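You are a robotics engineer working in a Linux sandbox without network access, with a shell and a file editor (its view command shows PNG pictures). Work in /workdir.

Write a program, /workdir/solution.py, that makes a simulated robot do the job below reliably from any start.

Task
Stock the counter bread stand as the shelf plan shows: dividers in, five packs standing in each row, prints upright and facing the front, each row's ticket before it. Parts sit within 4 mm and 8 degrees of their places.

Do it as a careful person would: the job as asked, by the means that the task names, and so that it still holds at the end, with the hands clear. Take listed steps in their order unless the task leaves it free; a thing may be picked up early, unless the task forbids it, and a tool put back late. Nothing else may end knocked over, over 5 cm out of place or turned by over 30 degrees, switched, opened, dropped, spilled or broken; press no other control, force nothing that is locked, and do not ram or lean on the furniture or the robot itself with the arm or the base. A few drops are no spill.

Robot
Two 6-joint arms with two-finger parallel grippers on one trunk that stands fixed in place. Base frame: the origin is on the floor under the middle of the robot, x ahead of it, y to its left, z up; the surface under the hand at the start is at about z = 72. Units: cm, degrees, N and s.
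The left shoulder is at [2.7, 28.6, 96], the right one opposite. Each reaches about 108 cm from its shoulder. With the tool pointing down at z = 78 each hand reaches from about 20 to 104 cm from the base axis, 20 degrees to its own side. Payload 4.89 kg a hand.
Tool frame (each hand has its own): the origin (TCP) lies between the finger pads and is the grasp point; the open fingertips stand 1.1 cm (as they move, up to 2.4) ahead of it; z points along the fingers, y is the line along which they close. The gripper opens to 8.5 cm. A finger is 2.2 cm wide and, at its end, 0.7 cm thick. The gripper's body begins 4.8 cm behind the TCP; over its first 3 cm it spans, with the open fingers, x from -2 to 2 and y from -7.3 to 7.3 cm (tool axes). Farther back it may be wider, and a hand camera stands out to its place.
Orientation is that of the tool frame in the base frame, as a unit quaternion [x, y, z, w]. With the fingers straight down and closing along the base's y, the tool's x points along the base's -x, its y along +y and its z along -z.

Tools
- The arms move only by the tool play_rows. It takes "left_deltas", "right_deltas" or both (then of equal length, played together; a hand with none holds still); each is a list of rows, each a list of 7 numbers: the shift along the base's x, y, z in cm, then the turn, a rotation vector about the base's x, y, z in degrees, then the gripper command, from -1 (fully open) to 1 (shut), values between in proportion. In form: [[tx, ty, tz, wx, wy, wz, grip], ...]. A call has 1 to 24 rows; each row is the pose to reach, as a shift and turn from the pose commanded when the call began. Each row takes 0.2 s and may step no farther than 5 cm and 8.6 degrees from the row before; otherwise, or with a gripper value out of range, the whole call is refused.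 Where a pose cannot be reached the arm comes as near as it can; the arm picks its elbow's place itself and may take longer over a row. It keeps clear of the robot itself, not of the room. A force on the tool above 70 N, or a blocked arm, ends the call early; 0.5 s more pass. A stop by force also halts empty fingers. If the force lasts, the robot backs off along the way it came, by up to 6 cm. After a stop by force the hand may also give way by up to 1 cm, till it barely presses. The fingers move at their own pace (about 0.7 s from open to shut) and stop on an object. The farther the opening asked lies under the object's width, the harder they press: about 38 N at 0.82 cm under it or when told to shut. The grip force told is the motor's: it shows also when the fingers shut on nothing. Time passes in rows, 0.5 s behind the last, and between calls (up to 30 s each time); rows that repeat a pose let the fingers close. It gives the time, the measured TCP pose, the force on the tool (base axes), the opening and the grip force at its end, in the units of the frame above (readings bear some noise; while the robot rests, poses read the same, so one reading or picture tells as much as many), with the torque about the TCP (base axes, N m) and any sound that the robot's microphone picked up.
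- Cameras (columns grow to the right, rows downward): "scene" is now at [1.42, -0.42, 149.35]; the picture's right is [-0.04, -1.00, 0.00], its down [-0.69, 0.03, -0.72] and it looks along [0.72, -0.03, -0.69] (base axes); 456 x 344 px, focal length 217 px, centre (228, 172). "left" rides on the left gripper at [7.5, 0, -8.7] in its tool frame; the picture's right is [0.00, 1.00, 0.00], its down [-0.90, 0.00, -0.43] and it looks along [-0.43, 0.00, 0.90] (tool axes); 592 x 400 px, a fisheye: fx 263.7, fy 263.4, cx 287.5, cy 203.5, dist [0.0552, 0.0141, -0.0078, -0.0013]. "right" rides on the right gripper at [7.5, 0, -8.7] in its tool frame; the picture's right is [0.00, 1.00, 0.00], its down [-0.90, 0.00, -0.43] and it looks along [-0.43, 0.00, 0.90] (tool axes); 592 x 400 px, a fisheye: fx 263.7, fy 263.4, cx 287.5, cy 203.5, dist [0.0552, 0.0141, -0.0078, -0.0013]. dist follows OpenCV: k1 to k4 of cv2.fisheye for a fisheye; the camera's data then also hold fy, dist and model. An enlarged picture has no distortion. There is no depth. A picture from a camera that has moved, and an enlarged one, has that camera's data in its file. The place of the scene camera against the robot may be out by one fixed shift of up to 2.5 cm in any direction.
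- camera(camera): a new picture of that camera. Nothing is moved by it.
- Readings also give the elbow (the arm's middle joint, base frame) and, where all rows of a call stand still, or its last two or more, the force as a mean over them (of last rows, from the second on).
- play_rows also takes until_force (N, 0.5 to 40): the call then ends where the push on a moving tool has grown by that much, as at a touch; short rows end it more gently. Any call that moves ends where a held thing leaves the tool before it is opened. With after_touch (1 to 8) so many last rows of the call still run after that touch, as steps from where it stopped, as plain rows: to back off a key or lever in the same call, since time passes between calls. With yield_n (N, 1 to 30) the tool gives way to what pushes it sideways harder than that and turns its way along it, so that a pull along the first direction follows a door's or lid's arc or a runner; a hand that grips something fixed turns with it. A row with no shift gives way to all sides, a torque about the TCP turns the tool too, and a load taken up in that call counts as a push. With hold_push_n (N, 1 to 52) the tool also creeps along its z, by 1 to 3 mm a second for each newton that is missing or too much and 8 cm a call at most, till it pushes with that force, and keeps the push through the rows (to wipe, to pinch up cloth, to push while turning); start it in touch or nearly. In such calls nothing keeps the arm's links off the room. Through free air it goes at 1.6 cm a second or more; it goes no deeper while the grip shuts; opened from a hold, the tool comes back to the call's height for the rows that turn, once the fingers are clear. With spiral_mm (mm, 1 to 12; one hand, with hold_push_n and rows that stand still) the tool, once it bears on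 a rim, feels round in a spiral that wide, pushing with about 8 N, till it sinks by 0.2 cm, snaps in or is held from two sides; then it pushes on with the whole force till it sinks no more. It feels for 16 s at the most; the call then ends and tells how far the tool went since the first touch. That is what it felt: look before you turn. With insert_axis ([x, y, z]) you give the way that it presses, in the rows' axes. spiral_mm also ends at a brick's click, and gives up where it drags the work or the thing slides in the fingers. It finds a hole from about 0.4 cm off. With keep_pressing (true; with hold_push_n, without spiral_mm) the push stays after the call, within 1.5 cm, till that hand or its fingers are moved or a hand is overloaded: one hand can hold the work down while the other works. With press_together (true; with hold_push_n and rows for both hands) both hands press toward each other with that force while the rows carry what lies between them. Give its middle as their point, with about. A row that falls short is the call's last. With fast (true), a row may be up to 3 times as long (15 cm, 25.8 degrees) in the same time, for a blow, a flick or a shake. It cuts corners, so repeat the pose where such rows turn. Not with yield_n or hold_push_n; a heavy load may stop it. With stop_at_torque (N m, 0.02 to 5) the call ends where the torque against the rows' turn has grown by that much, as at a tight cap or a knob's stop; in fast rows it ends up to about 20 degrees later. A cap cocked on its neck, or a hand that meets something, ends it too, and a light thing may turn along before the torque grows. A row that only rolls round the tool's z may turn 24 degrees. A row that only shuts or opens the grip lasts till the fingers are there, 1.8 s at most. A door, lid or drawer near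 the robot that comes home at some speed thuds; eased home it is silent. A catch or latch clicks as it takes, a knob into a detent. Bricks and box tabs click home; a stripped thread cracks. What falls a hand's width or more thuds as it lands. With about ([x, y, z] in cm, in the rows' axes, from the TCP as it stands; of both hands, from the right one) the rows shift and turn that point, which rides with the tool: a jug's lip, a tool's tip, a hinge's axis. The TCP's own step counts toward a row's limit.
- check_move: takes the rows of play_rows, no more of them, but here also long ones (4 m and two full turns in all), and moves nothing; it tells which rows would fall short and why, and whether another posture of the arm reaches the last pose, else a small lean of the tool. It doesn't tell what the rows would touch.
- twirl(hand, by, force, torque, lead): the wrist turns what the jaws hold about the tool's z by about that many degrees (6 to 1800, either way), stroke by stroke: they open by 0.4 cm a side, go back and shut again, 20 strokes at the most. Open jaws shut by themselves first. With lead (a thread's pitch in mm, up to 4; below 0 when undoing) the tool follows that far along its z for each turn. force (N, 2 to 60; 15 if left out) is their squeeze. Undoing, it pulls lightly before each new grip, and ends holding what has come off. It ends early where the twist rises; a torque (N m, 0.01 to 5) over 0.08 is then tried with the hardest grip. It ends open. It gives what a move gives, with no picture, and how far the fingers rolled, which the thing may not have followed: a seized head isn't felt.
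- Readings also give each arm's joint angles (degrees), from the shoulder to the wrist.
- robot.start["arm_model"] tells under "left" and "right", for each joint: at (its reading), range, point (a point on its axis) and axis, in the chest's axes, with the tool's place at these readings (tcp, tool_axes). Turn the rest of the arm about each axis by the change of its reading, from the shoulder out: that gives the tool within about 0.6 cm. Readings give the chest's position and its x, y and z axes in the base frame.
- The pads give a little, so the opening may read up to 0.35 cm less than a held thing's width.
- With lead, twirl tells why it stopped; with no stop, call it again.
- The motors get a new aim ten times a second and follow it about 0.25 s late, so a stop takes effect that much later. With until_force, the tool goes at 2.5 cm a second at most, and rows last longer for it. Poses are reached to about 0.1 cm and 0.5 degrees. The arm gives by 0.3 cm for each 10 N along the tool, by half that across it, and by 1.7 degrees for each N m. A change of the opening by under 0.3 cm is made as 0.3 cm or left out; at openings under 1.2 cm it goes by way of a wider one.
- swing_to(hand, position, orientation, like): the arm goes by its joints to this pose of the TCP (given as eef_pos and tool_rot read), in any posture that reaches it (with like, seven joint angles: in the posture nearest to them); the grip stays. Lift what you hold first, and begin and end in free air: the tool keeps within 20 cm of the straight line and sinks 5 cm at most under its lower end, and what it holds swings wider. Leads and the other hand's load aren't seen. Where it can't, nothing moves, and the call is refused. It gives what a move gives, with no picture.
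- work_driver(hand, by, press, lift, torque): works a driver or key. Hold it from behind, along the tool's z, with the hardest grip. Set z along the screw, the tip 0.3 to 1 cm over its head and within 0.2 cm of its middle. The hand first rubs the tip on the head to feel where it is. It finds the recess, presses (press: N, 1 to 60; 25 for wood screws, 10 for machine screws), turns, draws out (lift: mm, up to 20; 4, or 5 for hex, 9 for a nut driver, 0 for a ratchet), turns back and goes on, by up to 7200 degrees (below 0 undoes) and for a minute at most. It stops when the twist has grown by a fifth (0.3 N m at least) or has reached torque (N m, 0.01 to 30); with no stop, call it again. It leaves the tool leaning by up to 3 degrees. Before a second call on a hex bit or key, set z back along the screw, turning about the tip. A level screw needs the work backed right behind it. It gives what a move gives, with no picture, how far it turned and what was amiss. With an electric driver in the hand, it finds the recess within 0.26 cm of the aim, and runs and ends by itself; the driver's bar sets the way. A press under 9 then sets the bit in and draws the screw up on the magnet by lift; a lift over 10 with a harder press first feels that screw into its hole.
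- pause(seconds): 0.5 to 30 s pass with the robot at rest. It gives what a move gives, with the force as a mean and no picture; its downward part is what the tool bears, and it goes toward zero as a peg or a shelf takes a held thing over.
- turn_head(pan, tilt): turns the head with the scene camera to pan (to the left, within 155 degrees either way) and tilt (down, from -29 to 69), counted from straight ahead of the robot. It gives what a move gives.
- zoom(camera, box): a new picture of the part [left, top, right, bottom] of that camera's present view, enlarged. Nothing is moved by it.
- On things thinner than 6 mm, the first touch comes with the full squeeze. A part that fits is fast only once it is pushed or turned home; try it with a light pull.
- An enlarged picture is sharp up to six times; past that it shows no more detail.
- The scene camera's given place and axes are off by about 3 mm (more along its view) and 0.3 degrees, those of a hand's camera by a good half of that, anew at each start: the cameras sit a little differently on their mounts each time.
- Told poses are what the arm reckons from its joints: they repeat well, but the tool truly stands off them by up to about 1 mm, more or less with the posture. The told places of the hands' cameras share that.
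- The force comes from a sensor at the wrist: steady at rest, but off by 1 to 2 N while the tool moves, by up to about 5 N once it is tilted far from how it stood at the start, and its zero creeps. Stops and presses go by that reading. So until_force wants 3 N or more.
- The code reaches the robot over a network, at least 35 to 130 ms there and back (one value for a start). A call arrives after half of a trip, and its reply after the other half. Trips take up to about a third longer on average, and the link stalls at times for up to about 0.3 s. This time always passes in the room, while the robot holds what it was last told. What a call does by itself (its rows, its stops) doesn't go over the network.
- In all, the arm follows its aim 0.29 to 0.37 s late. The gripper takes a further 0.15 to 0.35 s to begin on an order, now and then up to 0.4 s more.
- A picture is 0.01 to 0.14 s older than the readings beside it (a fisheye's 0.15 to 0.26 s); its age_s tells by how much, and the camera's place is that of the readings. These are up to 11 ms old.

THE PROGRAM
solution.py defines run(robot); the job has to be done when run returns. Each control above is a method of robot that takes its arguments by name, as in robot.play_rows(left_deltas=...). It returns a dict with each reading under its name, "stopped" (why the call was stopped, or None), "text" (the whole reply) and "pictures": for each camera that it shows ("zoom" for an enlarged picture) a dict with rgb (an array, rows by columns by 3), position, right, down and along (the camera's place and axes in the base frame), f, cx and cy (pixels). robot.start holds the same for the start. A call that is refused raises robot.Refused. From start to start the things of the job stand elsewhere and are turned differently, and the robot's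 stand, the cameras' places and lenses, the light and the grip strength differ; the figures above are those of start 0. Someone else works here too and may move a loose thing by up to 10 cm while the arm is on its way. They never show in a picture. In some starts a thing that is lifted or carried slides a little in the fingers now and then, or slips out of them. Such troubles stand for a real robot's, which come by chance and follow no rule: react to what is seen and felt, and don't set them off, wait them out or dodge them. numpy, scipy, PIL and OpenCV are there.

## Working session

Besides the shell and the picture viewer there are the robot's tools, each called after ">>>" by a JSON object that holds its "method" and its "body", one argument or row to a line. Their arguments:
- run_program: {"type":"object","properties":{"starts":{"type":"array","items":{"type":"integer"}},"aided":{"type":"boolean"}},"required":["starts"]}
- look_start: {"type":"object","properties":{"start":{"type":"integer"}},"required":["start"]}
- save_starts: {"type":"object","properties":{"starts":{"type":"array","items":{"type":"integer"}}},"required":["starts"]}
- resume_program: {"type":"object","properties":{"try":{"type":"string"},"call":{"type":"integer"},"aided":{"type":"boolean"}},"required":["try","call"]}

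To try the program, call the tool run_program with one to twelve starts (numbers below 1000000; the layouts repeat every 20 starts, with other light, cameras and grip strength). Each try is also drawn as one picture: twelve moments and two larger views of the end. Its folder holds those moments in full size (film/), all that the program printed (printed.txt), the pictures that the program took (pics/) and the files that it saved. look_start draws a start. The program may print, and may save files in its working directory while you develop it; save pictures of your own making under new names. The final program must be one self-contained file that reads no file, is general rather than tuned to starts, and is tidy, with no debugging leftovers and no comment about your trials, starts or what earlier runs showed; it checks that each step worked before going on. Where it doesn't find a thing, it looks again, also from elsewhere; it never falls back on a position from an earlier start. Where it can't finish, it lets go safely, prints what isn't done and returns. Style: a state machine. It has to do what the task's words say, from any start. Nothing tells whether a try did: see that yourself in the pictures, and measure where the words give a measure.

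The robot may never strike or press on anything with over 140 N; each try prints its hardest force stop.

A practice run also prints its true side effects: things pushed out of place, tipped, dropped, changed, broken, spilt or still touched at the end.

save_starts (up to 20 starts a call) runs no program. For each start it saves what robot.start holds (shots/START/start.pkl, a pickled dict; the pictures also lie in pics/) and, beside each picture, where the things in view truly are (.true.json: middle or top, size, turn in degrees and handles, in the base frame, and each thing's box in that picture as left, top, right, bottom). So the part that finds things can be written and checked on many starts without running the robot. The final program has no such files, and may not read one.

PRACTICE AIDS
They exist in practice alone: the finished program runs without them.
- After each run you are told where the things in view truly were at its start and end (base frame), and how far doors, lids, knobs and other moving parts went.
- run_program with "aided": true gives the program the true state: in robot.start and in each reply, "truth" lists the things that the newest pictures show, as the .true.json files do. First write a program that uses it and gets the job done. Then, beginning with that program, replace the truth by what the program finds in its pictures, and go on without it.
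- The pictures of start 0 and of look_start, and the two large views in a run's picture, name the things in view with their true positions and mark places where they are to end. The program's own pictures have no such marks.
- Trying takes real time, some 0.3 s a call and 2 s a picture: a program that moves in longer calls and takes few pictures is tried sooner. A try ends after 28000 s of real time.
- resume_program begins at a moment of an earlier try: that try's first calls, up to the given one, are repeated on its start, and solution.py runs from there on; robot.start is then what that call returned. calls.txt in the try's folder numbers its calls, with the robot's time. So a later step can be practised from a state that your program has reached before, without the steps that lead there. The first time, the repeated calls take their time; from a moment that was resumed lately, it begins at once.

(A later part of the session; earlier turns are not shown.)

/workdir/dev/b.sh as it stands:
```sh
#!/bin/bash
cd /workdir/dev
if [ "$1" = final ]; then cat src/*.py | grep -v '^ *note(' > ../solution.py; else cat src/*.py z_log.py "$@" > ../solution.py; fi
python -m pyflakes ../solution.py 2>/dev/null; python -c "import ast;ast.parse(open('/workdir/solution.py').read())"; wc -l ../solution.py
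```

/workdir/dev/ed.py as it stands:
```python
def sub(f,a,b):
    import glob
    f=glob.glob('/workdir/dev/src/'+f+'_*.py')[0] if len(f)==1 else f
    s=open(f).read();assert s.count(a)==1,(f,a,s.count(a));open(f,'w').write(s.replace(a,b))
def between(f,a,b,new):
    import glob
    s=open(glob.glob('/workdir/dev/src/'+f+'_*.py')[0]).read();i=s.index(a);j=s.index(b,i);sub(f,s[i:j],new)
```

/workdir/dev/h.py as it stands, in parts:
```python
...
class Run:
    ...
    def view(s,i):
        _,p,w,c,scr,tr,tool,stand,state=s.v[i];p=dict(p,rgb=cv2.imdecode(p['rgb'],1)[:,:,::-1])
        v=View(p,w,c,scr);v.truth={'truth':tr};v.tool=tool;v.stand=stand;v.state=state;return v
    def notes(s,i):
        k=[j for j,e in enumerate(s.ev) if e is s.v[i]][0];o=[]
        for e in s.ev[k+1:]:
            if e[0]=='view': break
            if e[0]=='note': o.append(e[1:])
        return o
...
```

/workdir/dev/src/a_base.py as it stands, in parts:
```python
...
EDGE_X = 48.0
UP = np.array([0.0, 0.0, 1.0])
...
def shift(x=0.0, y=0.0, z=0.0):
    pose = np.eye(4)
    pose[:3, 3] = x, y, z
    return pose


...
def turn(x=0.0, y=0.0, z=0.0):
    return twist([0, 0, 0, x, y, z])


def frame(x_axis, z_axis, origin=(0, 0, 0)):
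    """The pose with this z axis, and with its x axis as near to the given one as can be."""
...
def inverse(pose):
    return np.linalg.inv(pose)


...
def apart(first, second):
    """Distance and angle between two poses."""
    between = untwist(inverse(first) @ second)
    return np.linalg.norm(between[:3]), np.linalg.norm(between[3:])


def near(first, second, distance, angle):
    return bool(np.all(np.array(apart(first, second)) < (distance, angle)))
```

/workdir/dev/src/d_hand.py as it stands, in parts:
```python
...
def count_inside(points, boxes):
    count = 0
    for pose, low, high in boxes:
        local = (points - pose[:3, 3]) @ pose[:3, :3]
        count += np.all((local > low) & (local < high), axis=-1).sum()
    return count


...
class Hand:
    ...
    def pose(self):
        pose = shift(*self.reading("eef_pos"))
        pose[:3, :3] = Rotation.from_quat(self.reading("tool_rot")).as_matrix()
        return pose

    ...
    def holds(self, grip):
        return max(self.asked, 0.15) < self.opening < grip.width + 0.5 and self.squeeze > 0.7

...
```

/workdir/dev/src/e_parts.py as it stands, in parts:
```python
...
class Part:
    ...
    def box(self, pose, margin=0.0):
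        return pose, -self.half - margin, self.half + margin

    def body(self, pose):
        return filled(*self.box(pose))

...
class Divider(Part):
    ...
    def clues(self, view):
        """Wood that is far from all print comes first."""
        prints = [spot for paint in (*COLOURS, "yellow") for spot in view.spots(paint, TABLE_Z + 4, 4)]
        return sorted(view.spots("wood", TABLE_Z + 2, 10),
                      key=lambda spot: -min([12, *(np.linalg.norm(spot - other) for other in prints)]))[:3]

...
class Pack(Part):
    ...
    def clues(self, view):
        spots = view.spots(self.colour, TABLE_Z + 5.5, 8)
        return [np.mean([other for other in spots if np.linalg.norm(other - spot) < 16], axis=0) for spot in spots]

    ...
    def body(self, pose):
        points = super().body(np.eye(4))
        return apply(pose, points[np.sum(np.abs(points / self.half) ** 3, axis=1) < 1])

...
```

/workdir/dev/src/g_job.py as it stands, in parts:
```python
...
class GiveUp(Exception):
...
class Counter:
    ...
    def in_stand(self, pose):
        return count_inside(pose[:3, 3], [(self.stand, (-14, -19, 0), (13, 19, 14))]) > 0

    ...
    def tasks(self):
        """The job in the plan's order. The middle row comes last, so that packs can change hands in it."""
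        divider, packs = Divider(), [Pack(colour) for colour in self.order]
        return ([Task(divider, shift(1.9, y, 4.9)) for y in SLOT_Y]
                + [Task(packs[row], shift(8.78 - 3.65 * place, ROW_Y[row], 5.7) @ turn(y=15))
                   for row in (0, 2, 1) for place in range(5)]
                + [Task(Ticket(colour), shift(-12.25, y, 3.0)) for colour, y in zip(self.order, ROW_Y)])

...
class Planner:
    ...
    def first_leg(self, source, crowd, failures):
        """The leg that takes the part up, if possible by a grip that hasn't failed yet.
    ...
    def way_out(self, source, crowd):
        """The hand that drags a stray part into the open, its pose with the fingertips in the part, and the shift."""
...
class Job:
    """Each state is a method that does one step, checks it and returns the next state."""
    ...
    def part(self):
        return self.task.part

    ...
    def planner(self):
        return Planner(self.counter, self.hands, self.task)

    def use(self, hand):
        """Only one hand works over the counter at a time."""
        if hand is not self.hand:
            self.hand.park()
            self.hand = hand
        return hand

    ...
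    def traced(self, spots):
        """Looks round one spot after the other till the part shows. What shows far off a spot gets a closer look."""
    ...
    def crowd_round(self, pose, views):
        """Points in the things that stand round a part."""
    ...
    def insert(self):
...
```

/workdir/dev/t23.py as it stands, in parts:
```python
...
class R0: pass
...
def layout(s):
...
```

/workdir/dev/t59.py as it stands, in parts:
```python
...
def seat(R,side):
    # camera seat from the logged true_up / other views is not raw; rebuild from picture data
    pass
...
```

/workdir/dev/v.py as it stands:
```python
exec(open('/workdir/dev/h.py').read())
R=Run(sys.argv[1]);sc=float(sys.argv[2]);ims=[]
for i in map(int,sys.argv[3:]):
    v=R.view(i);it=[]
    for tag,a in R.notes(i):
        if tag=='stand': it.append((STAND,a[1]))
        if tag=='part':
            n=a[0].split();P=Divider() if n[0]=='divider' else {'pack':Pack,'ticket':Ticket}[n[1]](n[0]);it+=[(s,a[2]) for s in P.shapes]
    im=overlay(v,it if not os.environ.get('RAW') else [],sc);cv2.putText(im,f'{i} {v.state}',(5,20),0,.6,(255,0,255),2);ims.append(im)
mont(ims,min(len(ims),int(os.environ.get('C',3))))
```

```bash
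cd /workdir/dev; cat > e15.py <<'E'
from ed import sub, between
sub('e','5.0, 6.4, 4.7)','5.0, 6.4, 4.45)')
sub('e','''    def right_way_up(self, pose, views):
        """The pose, or else''','''    def cramped(self, pose, crowd):
        """How much of a crowd of points would be in the way of the fingers."""
        margin = 1.0 * (self.half > self.half.min())
        return count_inside(crowd, [self.box(pose, margin), self.box(pose, 3 * margin)])

    def right_way_up(self, pose, views):
        """The pose, or else''')
sub('e','''    def right_way_up(self, pose, views):
        return pose if pose[2, 2]''','''    def cramped(self, pose, crowd):
        """One free end is enough."""
        rooms = np.array([(2.2, 2.5, 4.5), (3.5, 2.5, 5.8)])
        return min(count_inside(crowd, [(pose @ shift(x), -room, room) for room in rooms]) for x in (-9, 9))

    def right_way_up(self, pose, views):
        return pose if pose[2, 2]''')
sub('g','''        margin, top = 1.0 * (part.half > part.half.min()), part.body(source)[:, 2].max() - source[2, 3]
        for angle in range(0, 360, 30):
            spot = shift(*source[:3, 3]) @ turn(z=angle) @ shift(x=-part.half[2] / 2)
''','''        top = part.body(source)[:, 2].max() - source[2, 3]
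        for angle in range(0, 360, 30):
            spot = frame(source[:3, part.half.argmax()], UP, source[:3, 3]) @ turn(z=angle) @ shift(x=-part.half[2] / 2)
''')
sub('g','''                cramped = count_inside(crowd, [part.box(moved, margin), part.box(moved, 3 * margin)]) / 60
                cramped += 8 * (not self.holds([moved], part.edge_grips, 0.6)) + max(EDGE_X + 7 - moved[0, 3], 0)
''','''                cramped = part.cramped(moved, crowd) / 60 + max(EDGE_X + 7 - moved[0, 3], 0)
                cramped += 8 * (not self.holds([moved], part.edge_grips, 0.6))
''')
between('g','''        alike = [self.seen @ each''','''        seen = min(alike''','''        visible = not isinstance(self.part, Divider) and self.traced([giver.seat[:3, 3]])
        alike = [self.seen @ symmetry for symmetry in self.part.symmetries if visible]
''')
sub('g','''        visible = not isinstance(self.part, Divider) and self.traced([giver.seat[:3, 3]])
        alike = [self.seen @ symmetry for symmetry in self.part.symmetries if visible]
        seen = min(alike, key=lambda pose: apart(pose, giver.seat)[1], default=giver.seat)
        if not near(seen, giver.seat, 0.6 + patience / 5, 10 + 5 * patience):
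            held = inverse(giver.hand.pose) @ seen
''','''        found = not isinstance(self.part, Divider) and self.traced([giver.seat[:3, 3]])
        if found and not near(self.seen, giver.seat, 0.6 + patience / 5, 10 + 5 * patience):
            held = inverse(giver.hand.pose) @ self.seen
''')
sub('g','"""The other hand looks at what is held out; if it is held otherwise than thought, it is held out anew."""','"""The other hand looks at the print on what is held out; if that is askew, it is held out anew."""')
between('g','''        if fallen and self.visits[self.drag] <''','''        if self.leg.cost == np.inf:
            raise GiveUp(f"no hand can''','''        tight = fallen and self.visits[self.drag] < failures + 3 * (self.leg.cost == np.inf or self.leg.touches > 4)
        waits = isinstance(self.part, Divider) if tight else self.leg.cost == np.inf or failures > 2
        if waits and len(poses) > 1 and not self.counter.in_stand(poses[0]):
            self.left_behind[self.part].insert(0, poses.pop(0)[:3, 3])
            self.failures.clear()
            self.crowd = None
            return self.approach
        if tight:
            return self.drag
''')
sub('g','''        self.last_seen = []                           # spots at which to look first
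''','''        self.last_seen = []                           # spots at which to look first
        self.left_behind = collections.defaultdict(list)   # spots where a part was lost or let lie
''')
sub('g','spots = self.last_seen + self.part.clues(self.overview)','spots = self.last_seen + self.left_behind[self.part][:2] + self.part.clues(self.overview)')
sub('g','''        self.use(self.leg.hand)
        return self.trace
''','''        self.left_behind[self.part] += self.last_seen
        self.use(self.leg.hand)
        return self.trace
''')
E
PYTHONPATH=. python e15.py; ./b.sh; cat > t75.py <<'E'
# offline replay of logged divider traces: planner + way_out
_m5=__name__;__name__='x'
exec(open('t23.py').read())
for run,I in (('038_start12',(15,18,36)),('038_start6',(15,21,37)),('038_start7',(15,36))):
  R=Run(run);s=int(run.split('start')[1])%20;C,H,src=layout(s);r=R0();r.start=H[0].link.readings
  for i in I:
   for gone in (0,1):
    P=[x[1] for x in R.notes(i) if x[0]=='part'][0][2];J=Job(r);J.counter=C;C.stand=R.v[i][7];J.todo=C.tasks()
    if gone: J.part.sightings=lambda v:[]
    crowd=J.crowd_round(P,[R.view(j) for j in(i-2,i-1,i)]);pl=J.planner();leg=pl.first_leg(P,crowd,J.failures);h,tool,way=pl.way_out(P,crowd)
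    print(run,i,gone,P[:3,3].round(),'touches %.0f'%leg.touches,way[:2,3].round(1),'then %.0f'%pl.first_leg(way@P,crowd,J.failures).touches)
E
python t75.py
```

```text
2017 ../solution.py
038_start12 15 0 [ 72. -37.  72.] touches 203 [-2.7 -1.3] then 93
038_start12 15 1 [ 72. -37.  72.] touches 195 [-2.7 -1.3] then 56
038_start12 18 0 [ 70. -36.  72.] touches 223 [ 3.  -0.3] then 223
038_start12 18 1 [ 70. -36.  72.] touches 221 [ 3.  -0.3] then 221
038_start12 36 0 [ 67. -34.  72.] touches 203 [ 6.  -0.6] then 239
038_start12 36 1 [ 67. -34.  72.] touches 203 [ 6.  -0.6] then 239
038_start6 15 0 [ 72. -48.  72.] touches 215 [-2.6 -1.5] then 10
038_start6 15 1 [ 72. -48.  72.] touches 215 [-2.6 -1.5] then 10
038_start6 21 0 [ 77. -49.  72.] touches 29 [ 3. -0.] then 0
038_start6 21 1 [ 77. -49.  72.] touches 13 [ 3. -0.] then 0
038_start6 37 0 [ 73. -48.  72.] touches 73 [-2.6 -1.5] then 1
038_start6 37 1 [ 73. -48.  72.] touches 73 [-2.6 -1.5] then 1
038_start7 15 0 [ 70. -31.  72.] touches 167 [-6.   0.4] then 0
038_start7 15 1 [ 70. -31.  72.] touches 167 [-6.   0.4] then 0
038_start7 36 0 [ 67. -31.  72.] touches 102 [-3.   0.2] then 0
038_start7 36 1 [ 67. -31.  72.] touches 102 [-3.   0.2] then 0
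```

```bash
cd /workdir/dev; PYTHONPATH=. python - <<'E'
from ed import sub
sub('e','return min(count_inside(crowd, [(pose @ shift(x), -room, room) for room in rooms]) for x in (-9, 9))','return 4 * min(count_inside(crowd, [(pose @ shift(x), -room, room) for room in rooms]) for x in (-9, 9))')
sub('e','[(2.2, 2.5, 4.5), (3.5, 2.5, 5.8)]','[(1.5, 2.5, 4.3), (2.5, 2.5, 5.2)]')
E
python t75.py; RAW=1 python v.py 038_start12 .6 16 34
```

```text
038_start12 15 0 [ 72. -37.  72.] touches 203 [-1.7 -2.5] then 70
038_start12 15 1 [ 72. -37.  72.] touches 195 [-1.7 -2.5] then 10
038_start12 18 0 [ 70. -36.  72.] touches 223 [ 3.  -0.3] then 223
038_start12 18 1 [ 70. -36.  72.] touches 221 [ 3.  -0.3] then 221
038_start12 36 0 [ 67. -34.  72.] touches 203 [ 6.  -0.6] then 239
038_start12 36 1 [ 67. -34.  72.] touches 203 [ 6.  -0.6] then 239
038_start6 15 0 [ 72. -48.  72.] touches 215 [ 1.5 -2.6] then 12
038_start6 15 1 [ 72. -48.  72.] touches 215 [ 1.5 -2.6] then 0
038_start6 21 0 [ 77. -49.  72.] touches 29 [ 3. -0.] then 0
038_start6 21 1 [ 77. -49.  72.] touches 13 [ 3. -0.] then 0
038_start6 37 0 [ 73. -48.  72.] touches 73 [ 2.6 -1.5] then 1
038_start6 37 1 [ 73. -48.  72.] touches 73 [ 2.6 -1.5] then 1
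038_start7 15 0 [ 70. -31.  72.] touches 167 [-6.   0.4] then 0
038_start7 15 1 [ 70. -31.  72.] touches 167 [-6.   0.4] then 0
038_start7 36 0 [ 67. -31.  72.] touches 102 [-3.   0.2] then 0
038_start7 36 1 [ 67. -31.  72.] touches 102 [-3.   0.2] then 0
```

View /tmp/m.png

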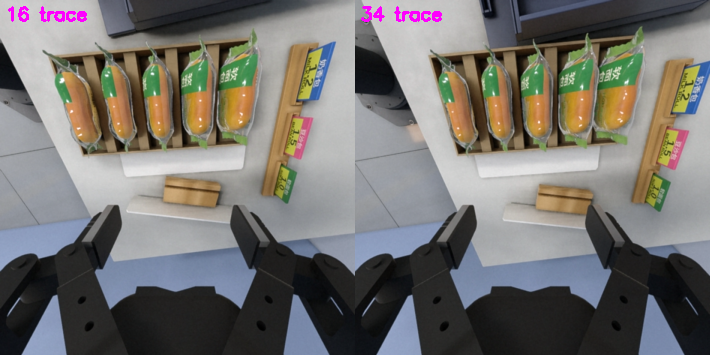

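```bash
cd /workdir/dev; cat b.sh; wc -l src/*.py; cat src/a_base.py src/b_shapes.py
```

```text
#!/bin/bash
cd /workdir/dev
if [ "$1" = final ]; then cat src/*.py | grep -v '^ *note(' > ../solution.py; else cat src/*.py z_log.py "$@" > ../solution.py; fi
python -m pyflakes ../solution.py 2>/dev/null; python -c "import ast;ast.parse(open('/workdir/solution.py').read())"; wc -l ../solution.py
   92 src/a_base.py
  151 src/b_shapes.py
  326 src/c_vision.py
  243 src/d_hand.py
  288 src/e_parts.py
   94 src/f_cameras.py
  748 src/g_job.py
 1942 total
"""Stocks the counter bread stand: dividers, then packs, then tickets.

Lengths are in cm and angles in degrees; a pose is a 4 x 4 matrix in the base frame.
The axes of the stand and of every part: x to its back, y to its left, z to its top.
"""
import collections
import dataclasses
import itertools

import cv2
import numpy as np
from scipy import ndimage
from scipy.spatial.transform import Rotation

TABLE_Z = 72.0
EDGE_X = 48.0
UP = np.array([0.0, 0.0, 1.0])


# ---------------------------------------------------------------- poses

def shift(x=0.0, y=0.0, z=0.0):
    pose = np.eye(4)
    pose[:3, 3] = x, y, z
    return pose


def twist(vector):
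    """The pose made of a shift (first three numbers) and a rotation vector (last three)."""
    pose = shift(*vector[:3])
    pose[:3, :3] = cv2.Rodrigues(np.radians(np.asarray(vector[3:], float)))[0]
    return pose


def untwist(pose):
    return np.concatenate([pose[:3, 3], Rotation.from_matrix(pose[:3, :3]).as_rotvec(degrees=True)])


def turn(x=0.0, y=0.0, z=0.0):
    return twist([0, 0, 0, x, y, z])


def frame(x_axis, z_axis, origin=(0, 0, 0)):
    """The pose with this z axis, and with its x axis as near to the given one as can be."""
    z_axis = unit(z_axis)
    y_axis = unit(np.cross(z_axis, x_axis))
    pose = shift(*origin)
    pose[:3, :3] = np.column_stack([np.cross(y_axis, z_axis), y_axis, z_axis])
    return pose


def unit(vector):
    vector = np.asarray(vector, float)
    return vector / np.maximum(np.linalg.norm(vector, axis=-1, keepdims=True), 1e-9)


def inverse(pose):
    return np.linalg.inv(pose)


def apply(pose, points):
    return np.asarray(points, float) @ pose[:3, :3].T + pose[:3, 3]


def heading(pose):
    """The turn about the vertical, taken from the pose's y axis."""
    return np.degrees(np.arctan2(-pose[0, 1], pose[1, 1]))


def levelled(pose):
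    return shift(*pose[:3, 3]) @ turn(z=heading(pose))


def angle_between(first, second):
    return np.degrees(np.arccos(np.clip(unit(first) @ unit(second), -1, 1)))


def roll_and_lean(pose):
    """The turns about x and then about y that take the levelled pose to this one."""
    return np.degrees([np.arcsin(np.clip(pose[2, 1], -1, 1)), np.arctan2(-pose[2, 0], pose[2, 2])])


def apart(first, second):
    """Distance and angle between two poses."""
    between = untwist(inverse(first) @ second)
    return np.linalg.norm(between[:3]), np.linalg.norm(between[3:])


def near(first, second, distance, angle):
    return bool(np.all(np.array(apart(first, second)) < (distance, angle)))


# ---------------------------------------------------------------- what the things look like

def tint(paint, colour):
    """How much each pixel of a white-balanced picture looks like the paint: about 1 on it, under 0.5 off it."""
    if isinstance(paint, tuple):
        return np.max([tint(each, colour) for each in paint], axis=0)
    red, green, blue = cv2.split(colour)
    level = colour.max(2) + 0.25
    if paint == "green":
        amount = np.minimum(green - red, 2 * (green - blue)) / level / 0.40
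    elif paint == "blue":
        amount = np.min([blue - red, 2 * (blue - green), 3 * (green - red)], axis=0) / level / 0.46 - 0.35
    elif paint == "pink":
        amount = np.minimum(red - green, 3 * (blue - green)) / level / 0.46
    elif paint == "yellow":
        amount = np.minimum(red - blue, green - blue - 4 * (red - green)) / level / 0.5
    elif paint == "wood":
        amount = np.min([red - blue, 3 * (red - green), 3 * (green - blue)], axis=0) / level / 0.36
    elif paint == "crust":
        amount = np.min([red - blue, 2 * (red - green), 4 * (green - blue + 0.1)], axis=0) / level / 0.22
    elif paint == "slate":
        amount = 2 * np.log((blue + 0.05) / (red + 0.05)) - np.log(red + 0.3)
    elif paint == "dark":
        return -1.3 * np.log(red + 0.1)
    else:
        amount = cv2.morphologyEx(colour.min(2), cv2.MORPH_TOPHAT, np.ones((17, 17), np.uint8)) / 0.1
        amount = np.minimum(amount, 3 - 25 * np.ptp(colour, axis=2) / level)
    if paint in COLOURS:
        amount = cv2.morphologyEx(amount, cv2.MORPH_CLOSE, cv2.getStructuringElement(cv2.MORPH_ELLIPSE, (9, 9)))
    return np.clip(amount, -0.2, 1.1)


# A tone is log(red / green), log(green / blue), log(green). Each paint has a usual tone and a spread round it.
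TONES = {
    "green": ((-0.69, 0.48, -0.3), (0.13, 0.09, 0.3)), "green seam": ((-0.15, 0.31, -0.3), (0.04, 0.09, 0.3)),
    "blue": ((-0.69, -0.57, -0.67), (0.15, 0.08, 0.3)), "blue seam": ((-0.13, -0.19, -0.5), (0.05, 0.06, 0.25)),
    "pink": ((0.81, -0.38, -0.6), (0.11, 0.07, 0.3)), "pink seam": ((0.23, -0.08, -0.35), (0.04, 0.04, 0.3)),
    "green bun": ((0.25, 0.54, -0.2), (0.09, 0.15, 0.24)), "label": ((0, 0, -0.05), (0.05, 0.06, 0.25)),
    "blue bun": ((0.13, 0.3, -0.14), (0.03, 0.05, 0.16)), "film": ((0.03, 0.06, -0.55), (0.05, 0.09, 0.35)),
    "pink bun": ((0.27, 0.22, -0.3), (0.08, 0.11, 0.27)), "yellow": ((0, 0.9, -0.15), (0.05, 0.25, 0.35)),
}


class Shape:
    """Flat faces in one paint, each with its corners counter-clockwise as seen from outside.

    An edge is looked for at so many points at least, however short it appears."""

    def __init__(self, paint, *face_lists, points=1):
        self.paint, self.points = paint, points
        self.faces = [np.array(face, float) for faces in face_lists for face in faces]
        self.middles = np.array([face.mean(0) for face in self.faces])
        self.areas = np.array([np.cross(face, np.roll(face, -1, 0)).sum(0) / 2 for face in self.faces])
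        self.starts = np.concatenate(self.faces)
        self.ends = np.concatenate([np.roll(face, -1, 0) for face in self.faces])
        self.owners = np.repeat(np.arange(len(self.faces)), [len(face) for face in self.faces])
        edges = list(zip(map(tuple, self.starts.round(3)), map(tuple, self.ends.round(3))))
        owner_of = dict(zip(edges, self.owners))
        self.neighbours = np.array([owner_of.get((end, start), -1) for start, end in edges])

    def facing(self, eye):
        return np.sum(self.areas * (eye - self.middles), axis=1) > 0

    def contour(self, eye):
        """Starts and ends of the edges that have a visible face on one side only."""
        facing = np.append(self.facing(eye), False)
        chosen = facing[self.owners] & ~facing[self.neighbours]
        return self.starts[chosen], self.ends[chosen]


def prism(section, right, left):
    """The faces of a convex (x, z) section that is drawn out along y."""
    near, far = (np.array([(x, y, z) for x, z in section], float) for y in (right, left))
    middle = (near.mean(0) + far.mean(0)) / 2
    faces = [near, far] + [np.array([near[i - 1], near[i], far[i], far[i - 1]]) for i in range(len(near))]
    return [face if np.cross(face[1] - face[0], face[2] - face[1]) @ (face[0] - middle) > 0 else face[::-1]
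            for face in faces]


def strip(path, right, left):
    """The faces of an (x, z) path, going up and back, that is drawn out along y."""
    return [[(x0, left, z0), (x0, right, z0), (x1, right, z1), (x1, left, z1)]
            for (x0, z0), (x1, z1) in zip(path, path[1:])]


def cuboid(low, high):
    return prism([(low[0], low[2]), (high[0], low[2]), (high[0], high[2]), (low[0], high[2])], low[1], high[1])


def plate(right, left, bottom, top, x=0.0):
    """One upright face that looks to the front."""
    return strip([(x, bottom), (x, top)], right, left)


def tiles(across, upward, x):
    """An upright face, cut into tiles at the given y and z, that looks away from the origin."""
    return [face[::-1] if x > 0 else face for sides in zip(across, across[1:]) for ends in zip(upward, upward[1:])
            for face in plate(*sides, *ends, x)]


def hull(rings, angles, roundness):
    """Faces between oval rings (y, depth, height) that lie round the y axis; angle 0 is at the front."""
    out, up = (np.sign(wave) * np.abs(wave.round(6)) ** roundness
               for wave in (np.cos(np.radians(angles)), np.sin(np.radians(angles))))
    loops = [np.column_stack([-depth * out, y + 0.06 * out, height * up]) for y, depth, height in rings]
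    return [[left[i], right[i], right[i + 1], left[i + 1]]
            for right, left in zip(loops, loops[1:]) for i in range(len(angles) - 1)]


def uncovered(faces, cover, gap):
    """Those of the faces that lie at least so far from all faces of the cover."""
    middles = np.mean(cover, axis=1)
    return [face for face in faces if np.linalg.norm(middles - np.mean(face, axis=0), axis=1).min() > gap]


BAND = hull([(0.9, 1.54, 2.82), (2.35, 1.57, 3.13), (3.67, 1.26, 3.06)], np.linspace(-90, 90, 11), 0.78)
BUN = hull([(y, 1.29 * size, 2.69 * size) for y, size in zip(
    (-4.0, -3.8, -3.3, -2.47, 0.1, 2.65, 3.5, 3.97, 4.17), (0.02, 0.6, 0.82, 0.96, 1, 0.96, 0.82, 0.6, 0.02))],
    np.linspace(0, 360, 17), 0.66)
FILM = hull([(y, 1.6 * depth, 3.1) for y, depth in zip(
    (-4.4, -3.3, -1.7, 0, 1.7, 3.3, 4.4), (0.45, 0.85, 1, 1, 1, 0.85, 0.45))], np.linspace(0, 360, 17), 0.78)
LABEL = hull([(y, 1.55, 3.0) for y in np.linspace(-3.3, 3.3, 5)], np.linspace(157, 236, 5), 0.78)
SEAMS = [face for y in (-5.5, 4.5) for z in (-3, -1.5, 0, 1.5) for face in cuboid((-0.1, y, z), (0.1, y + 1, z + 1.5))]
COLOURS = ("green", "blue", "pink")
ROW_Y = (12.6, 0.0, -12.6)
SLOT_Y = (6.3, -6.3)
STAND_BOXES = [
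    ((-13.02, -19.05, 0), (13.0, 19.05, 0.78)),
    ((-9.35, -19.05, 0), (13.0, 19.05, 2.4)),
    ((-9.3, -19.05, 0), (-8.68, 19.05, 4.58)),
    ((-8.65, 18.75, 0), (13.0, 19.07, 6.75)),
    ((-8.65, -19.07, 0), (13.0, -18.75, 6.75)),
    ((11.16, -18.75, 0), (13.0, 18.75, 8.0)),
    ((12.75, -19.07, 0), (13.0, 19.07, 8.0)),
    *(((-12.72, y - 3.2, 0), (-11.6, y + 3.2, 1.83)) for y in ROW_Y),
]
SIDE_BOXES = [((-14, y - 0.5, 0), (14, y + 0.5, 8.2)) for y in (-19, 19)]
STAND = Shape("slate", *(cuboid(*box) for box in STAND_BOXES))
SLOTS = Shape("dark", *(strip(path, y - 0.24, y + 0.24) for y in SLOT_Y
                        for path in ([(9.69, 2.4), (11.16, 8.0), (12.75, 8.0)], [(-9.2, 4.5), (-8.68, 4.5)])))
PLAN_LEAN = turn(y=29.5)
PLAN_BOX = ((-1.2, -22.2, -1), (15.0, 22.2, 31.5))
PLAN_COLUMNS = (15.4, 7.1, -1.2)
PLAN = [Shape("yellow", *(plate(y - 2.08, y + 2.08, 4.03, 5.93) for y in PLAN_COLUMNS)),
        Shape("slate", plate(-5.5, 19.7, 3.15, 25.05))]
PAD = [(-1.1, -2.65), (1.1, -2.65), (1.1, 0.9), (0.9, 1.1), (-0.9, 1.1), (-1.1, 0.9)]
OPEN_PADS = Shape("dark", prism(PAD, 4.26, 6), prism(PAD, -6, -4.26))
FINGER_BACKS = [(np.eye(4), low, high) for low, high in (
    ((-3, 4.8, -5), (3, 9, 2)), ((-3, -9, -5), (3, -4.8, 2)), ((-1.3, -9, -2.7), (0, 9, -2.3)))]
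```

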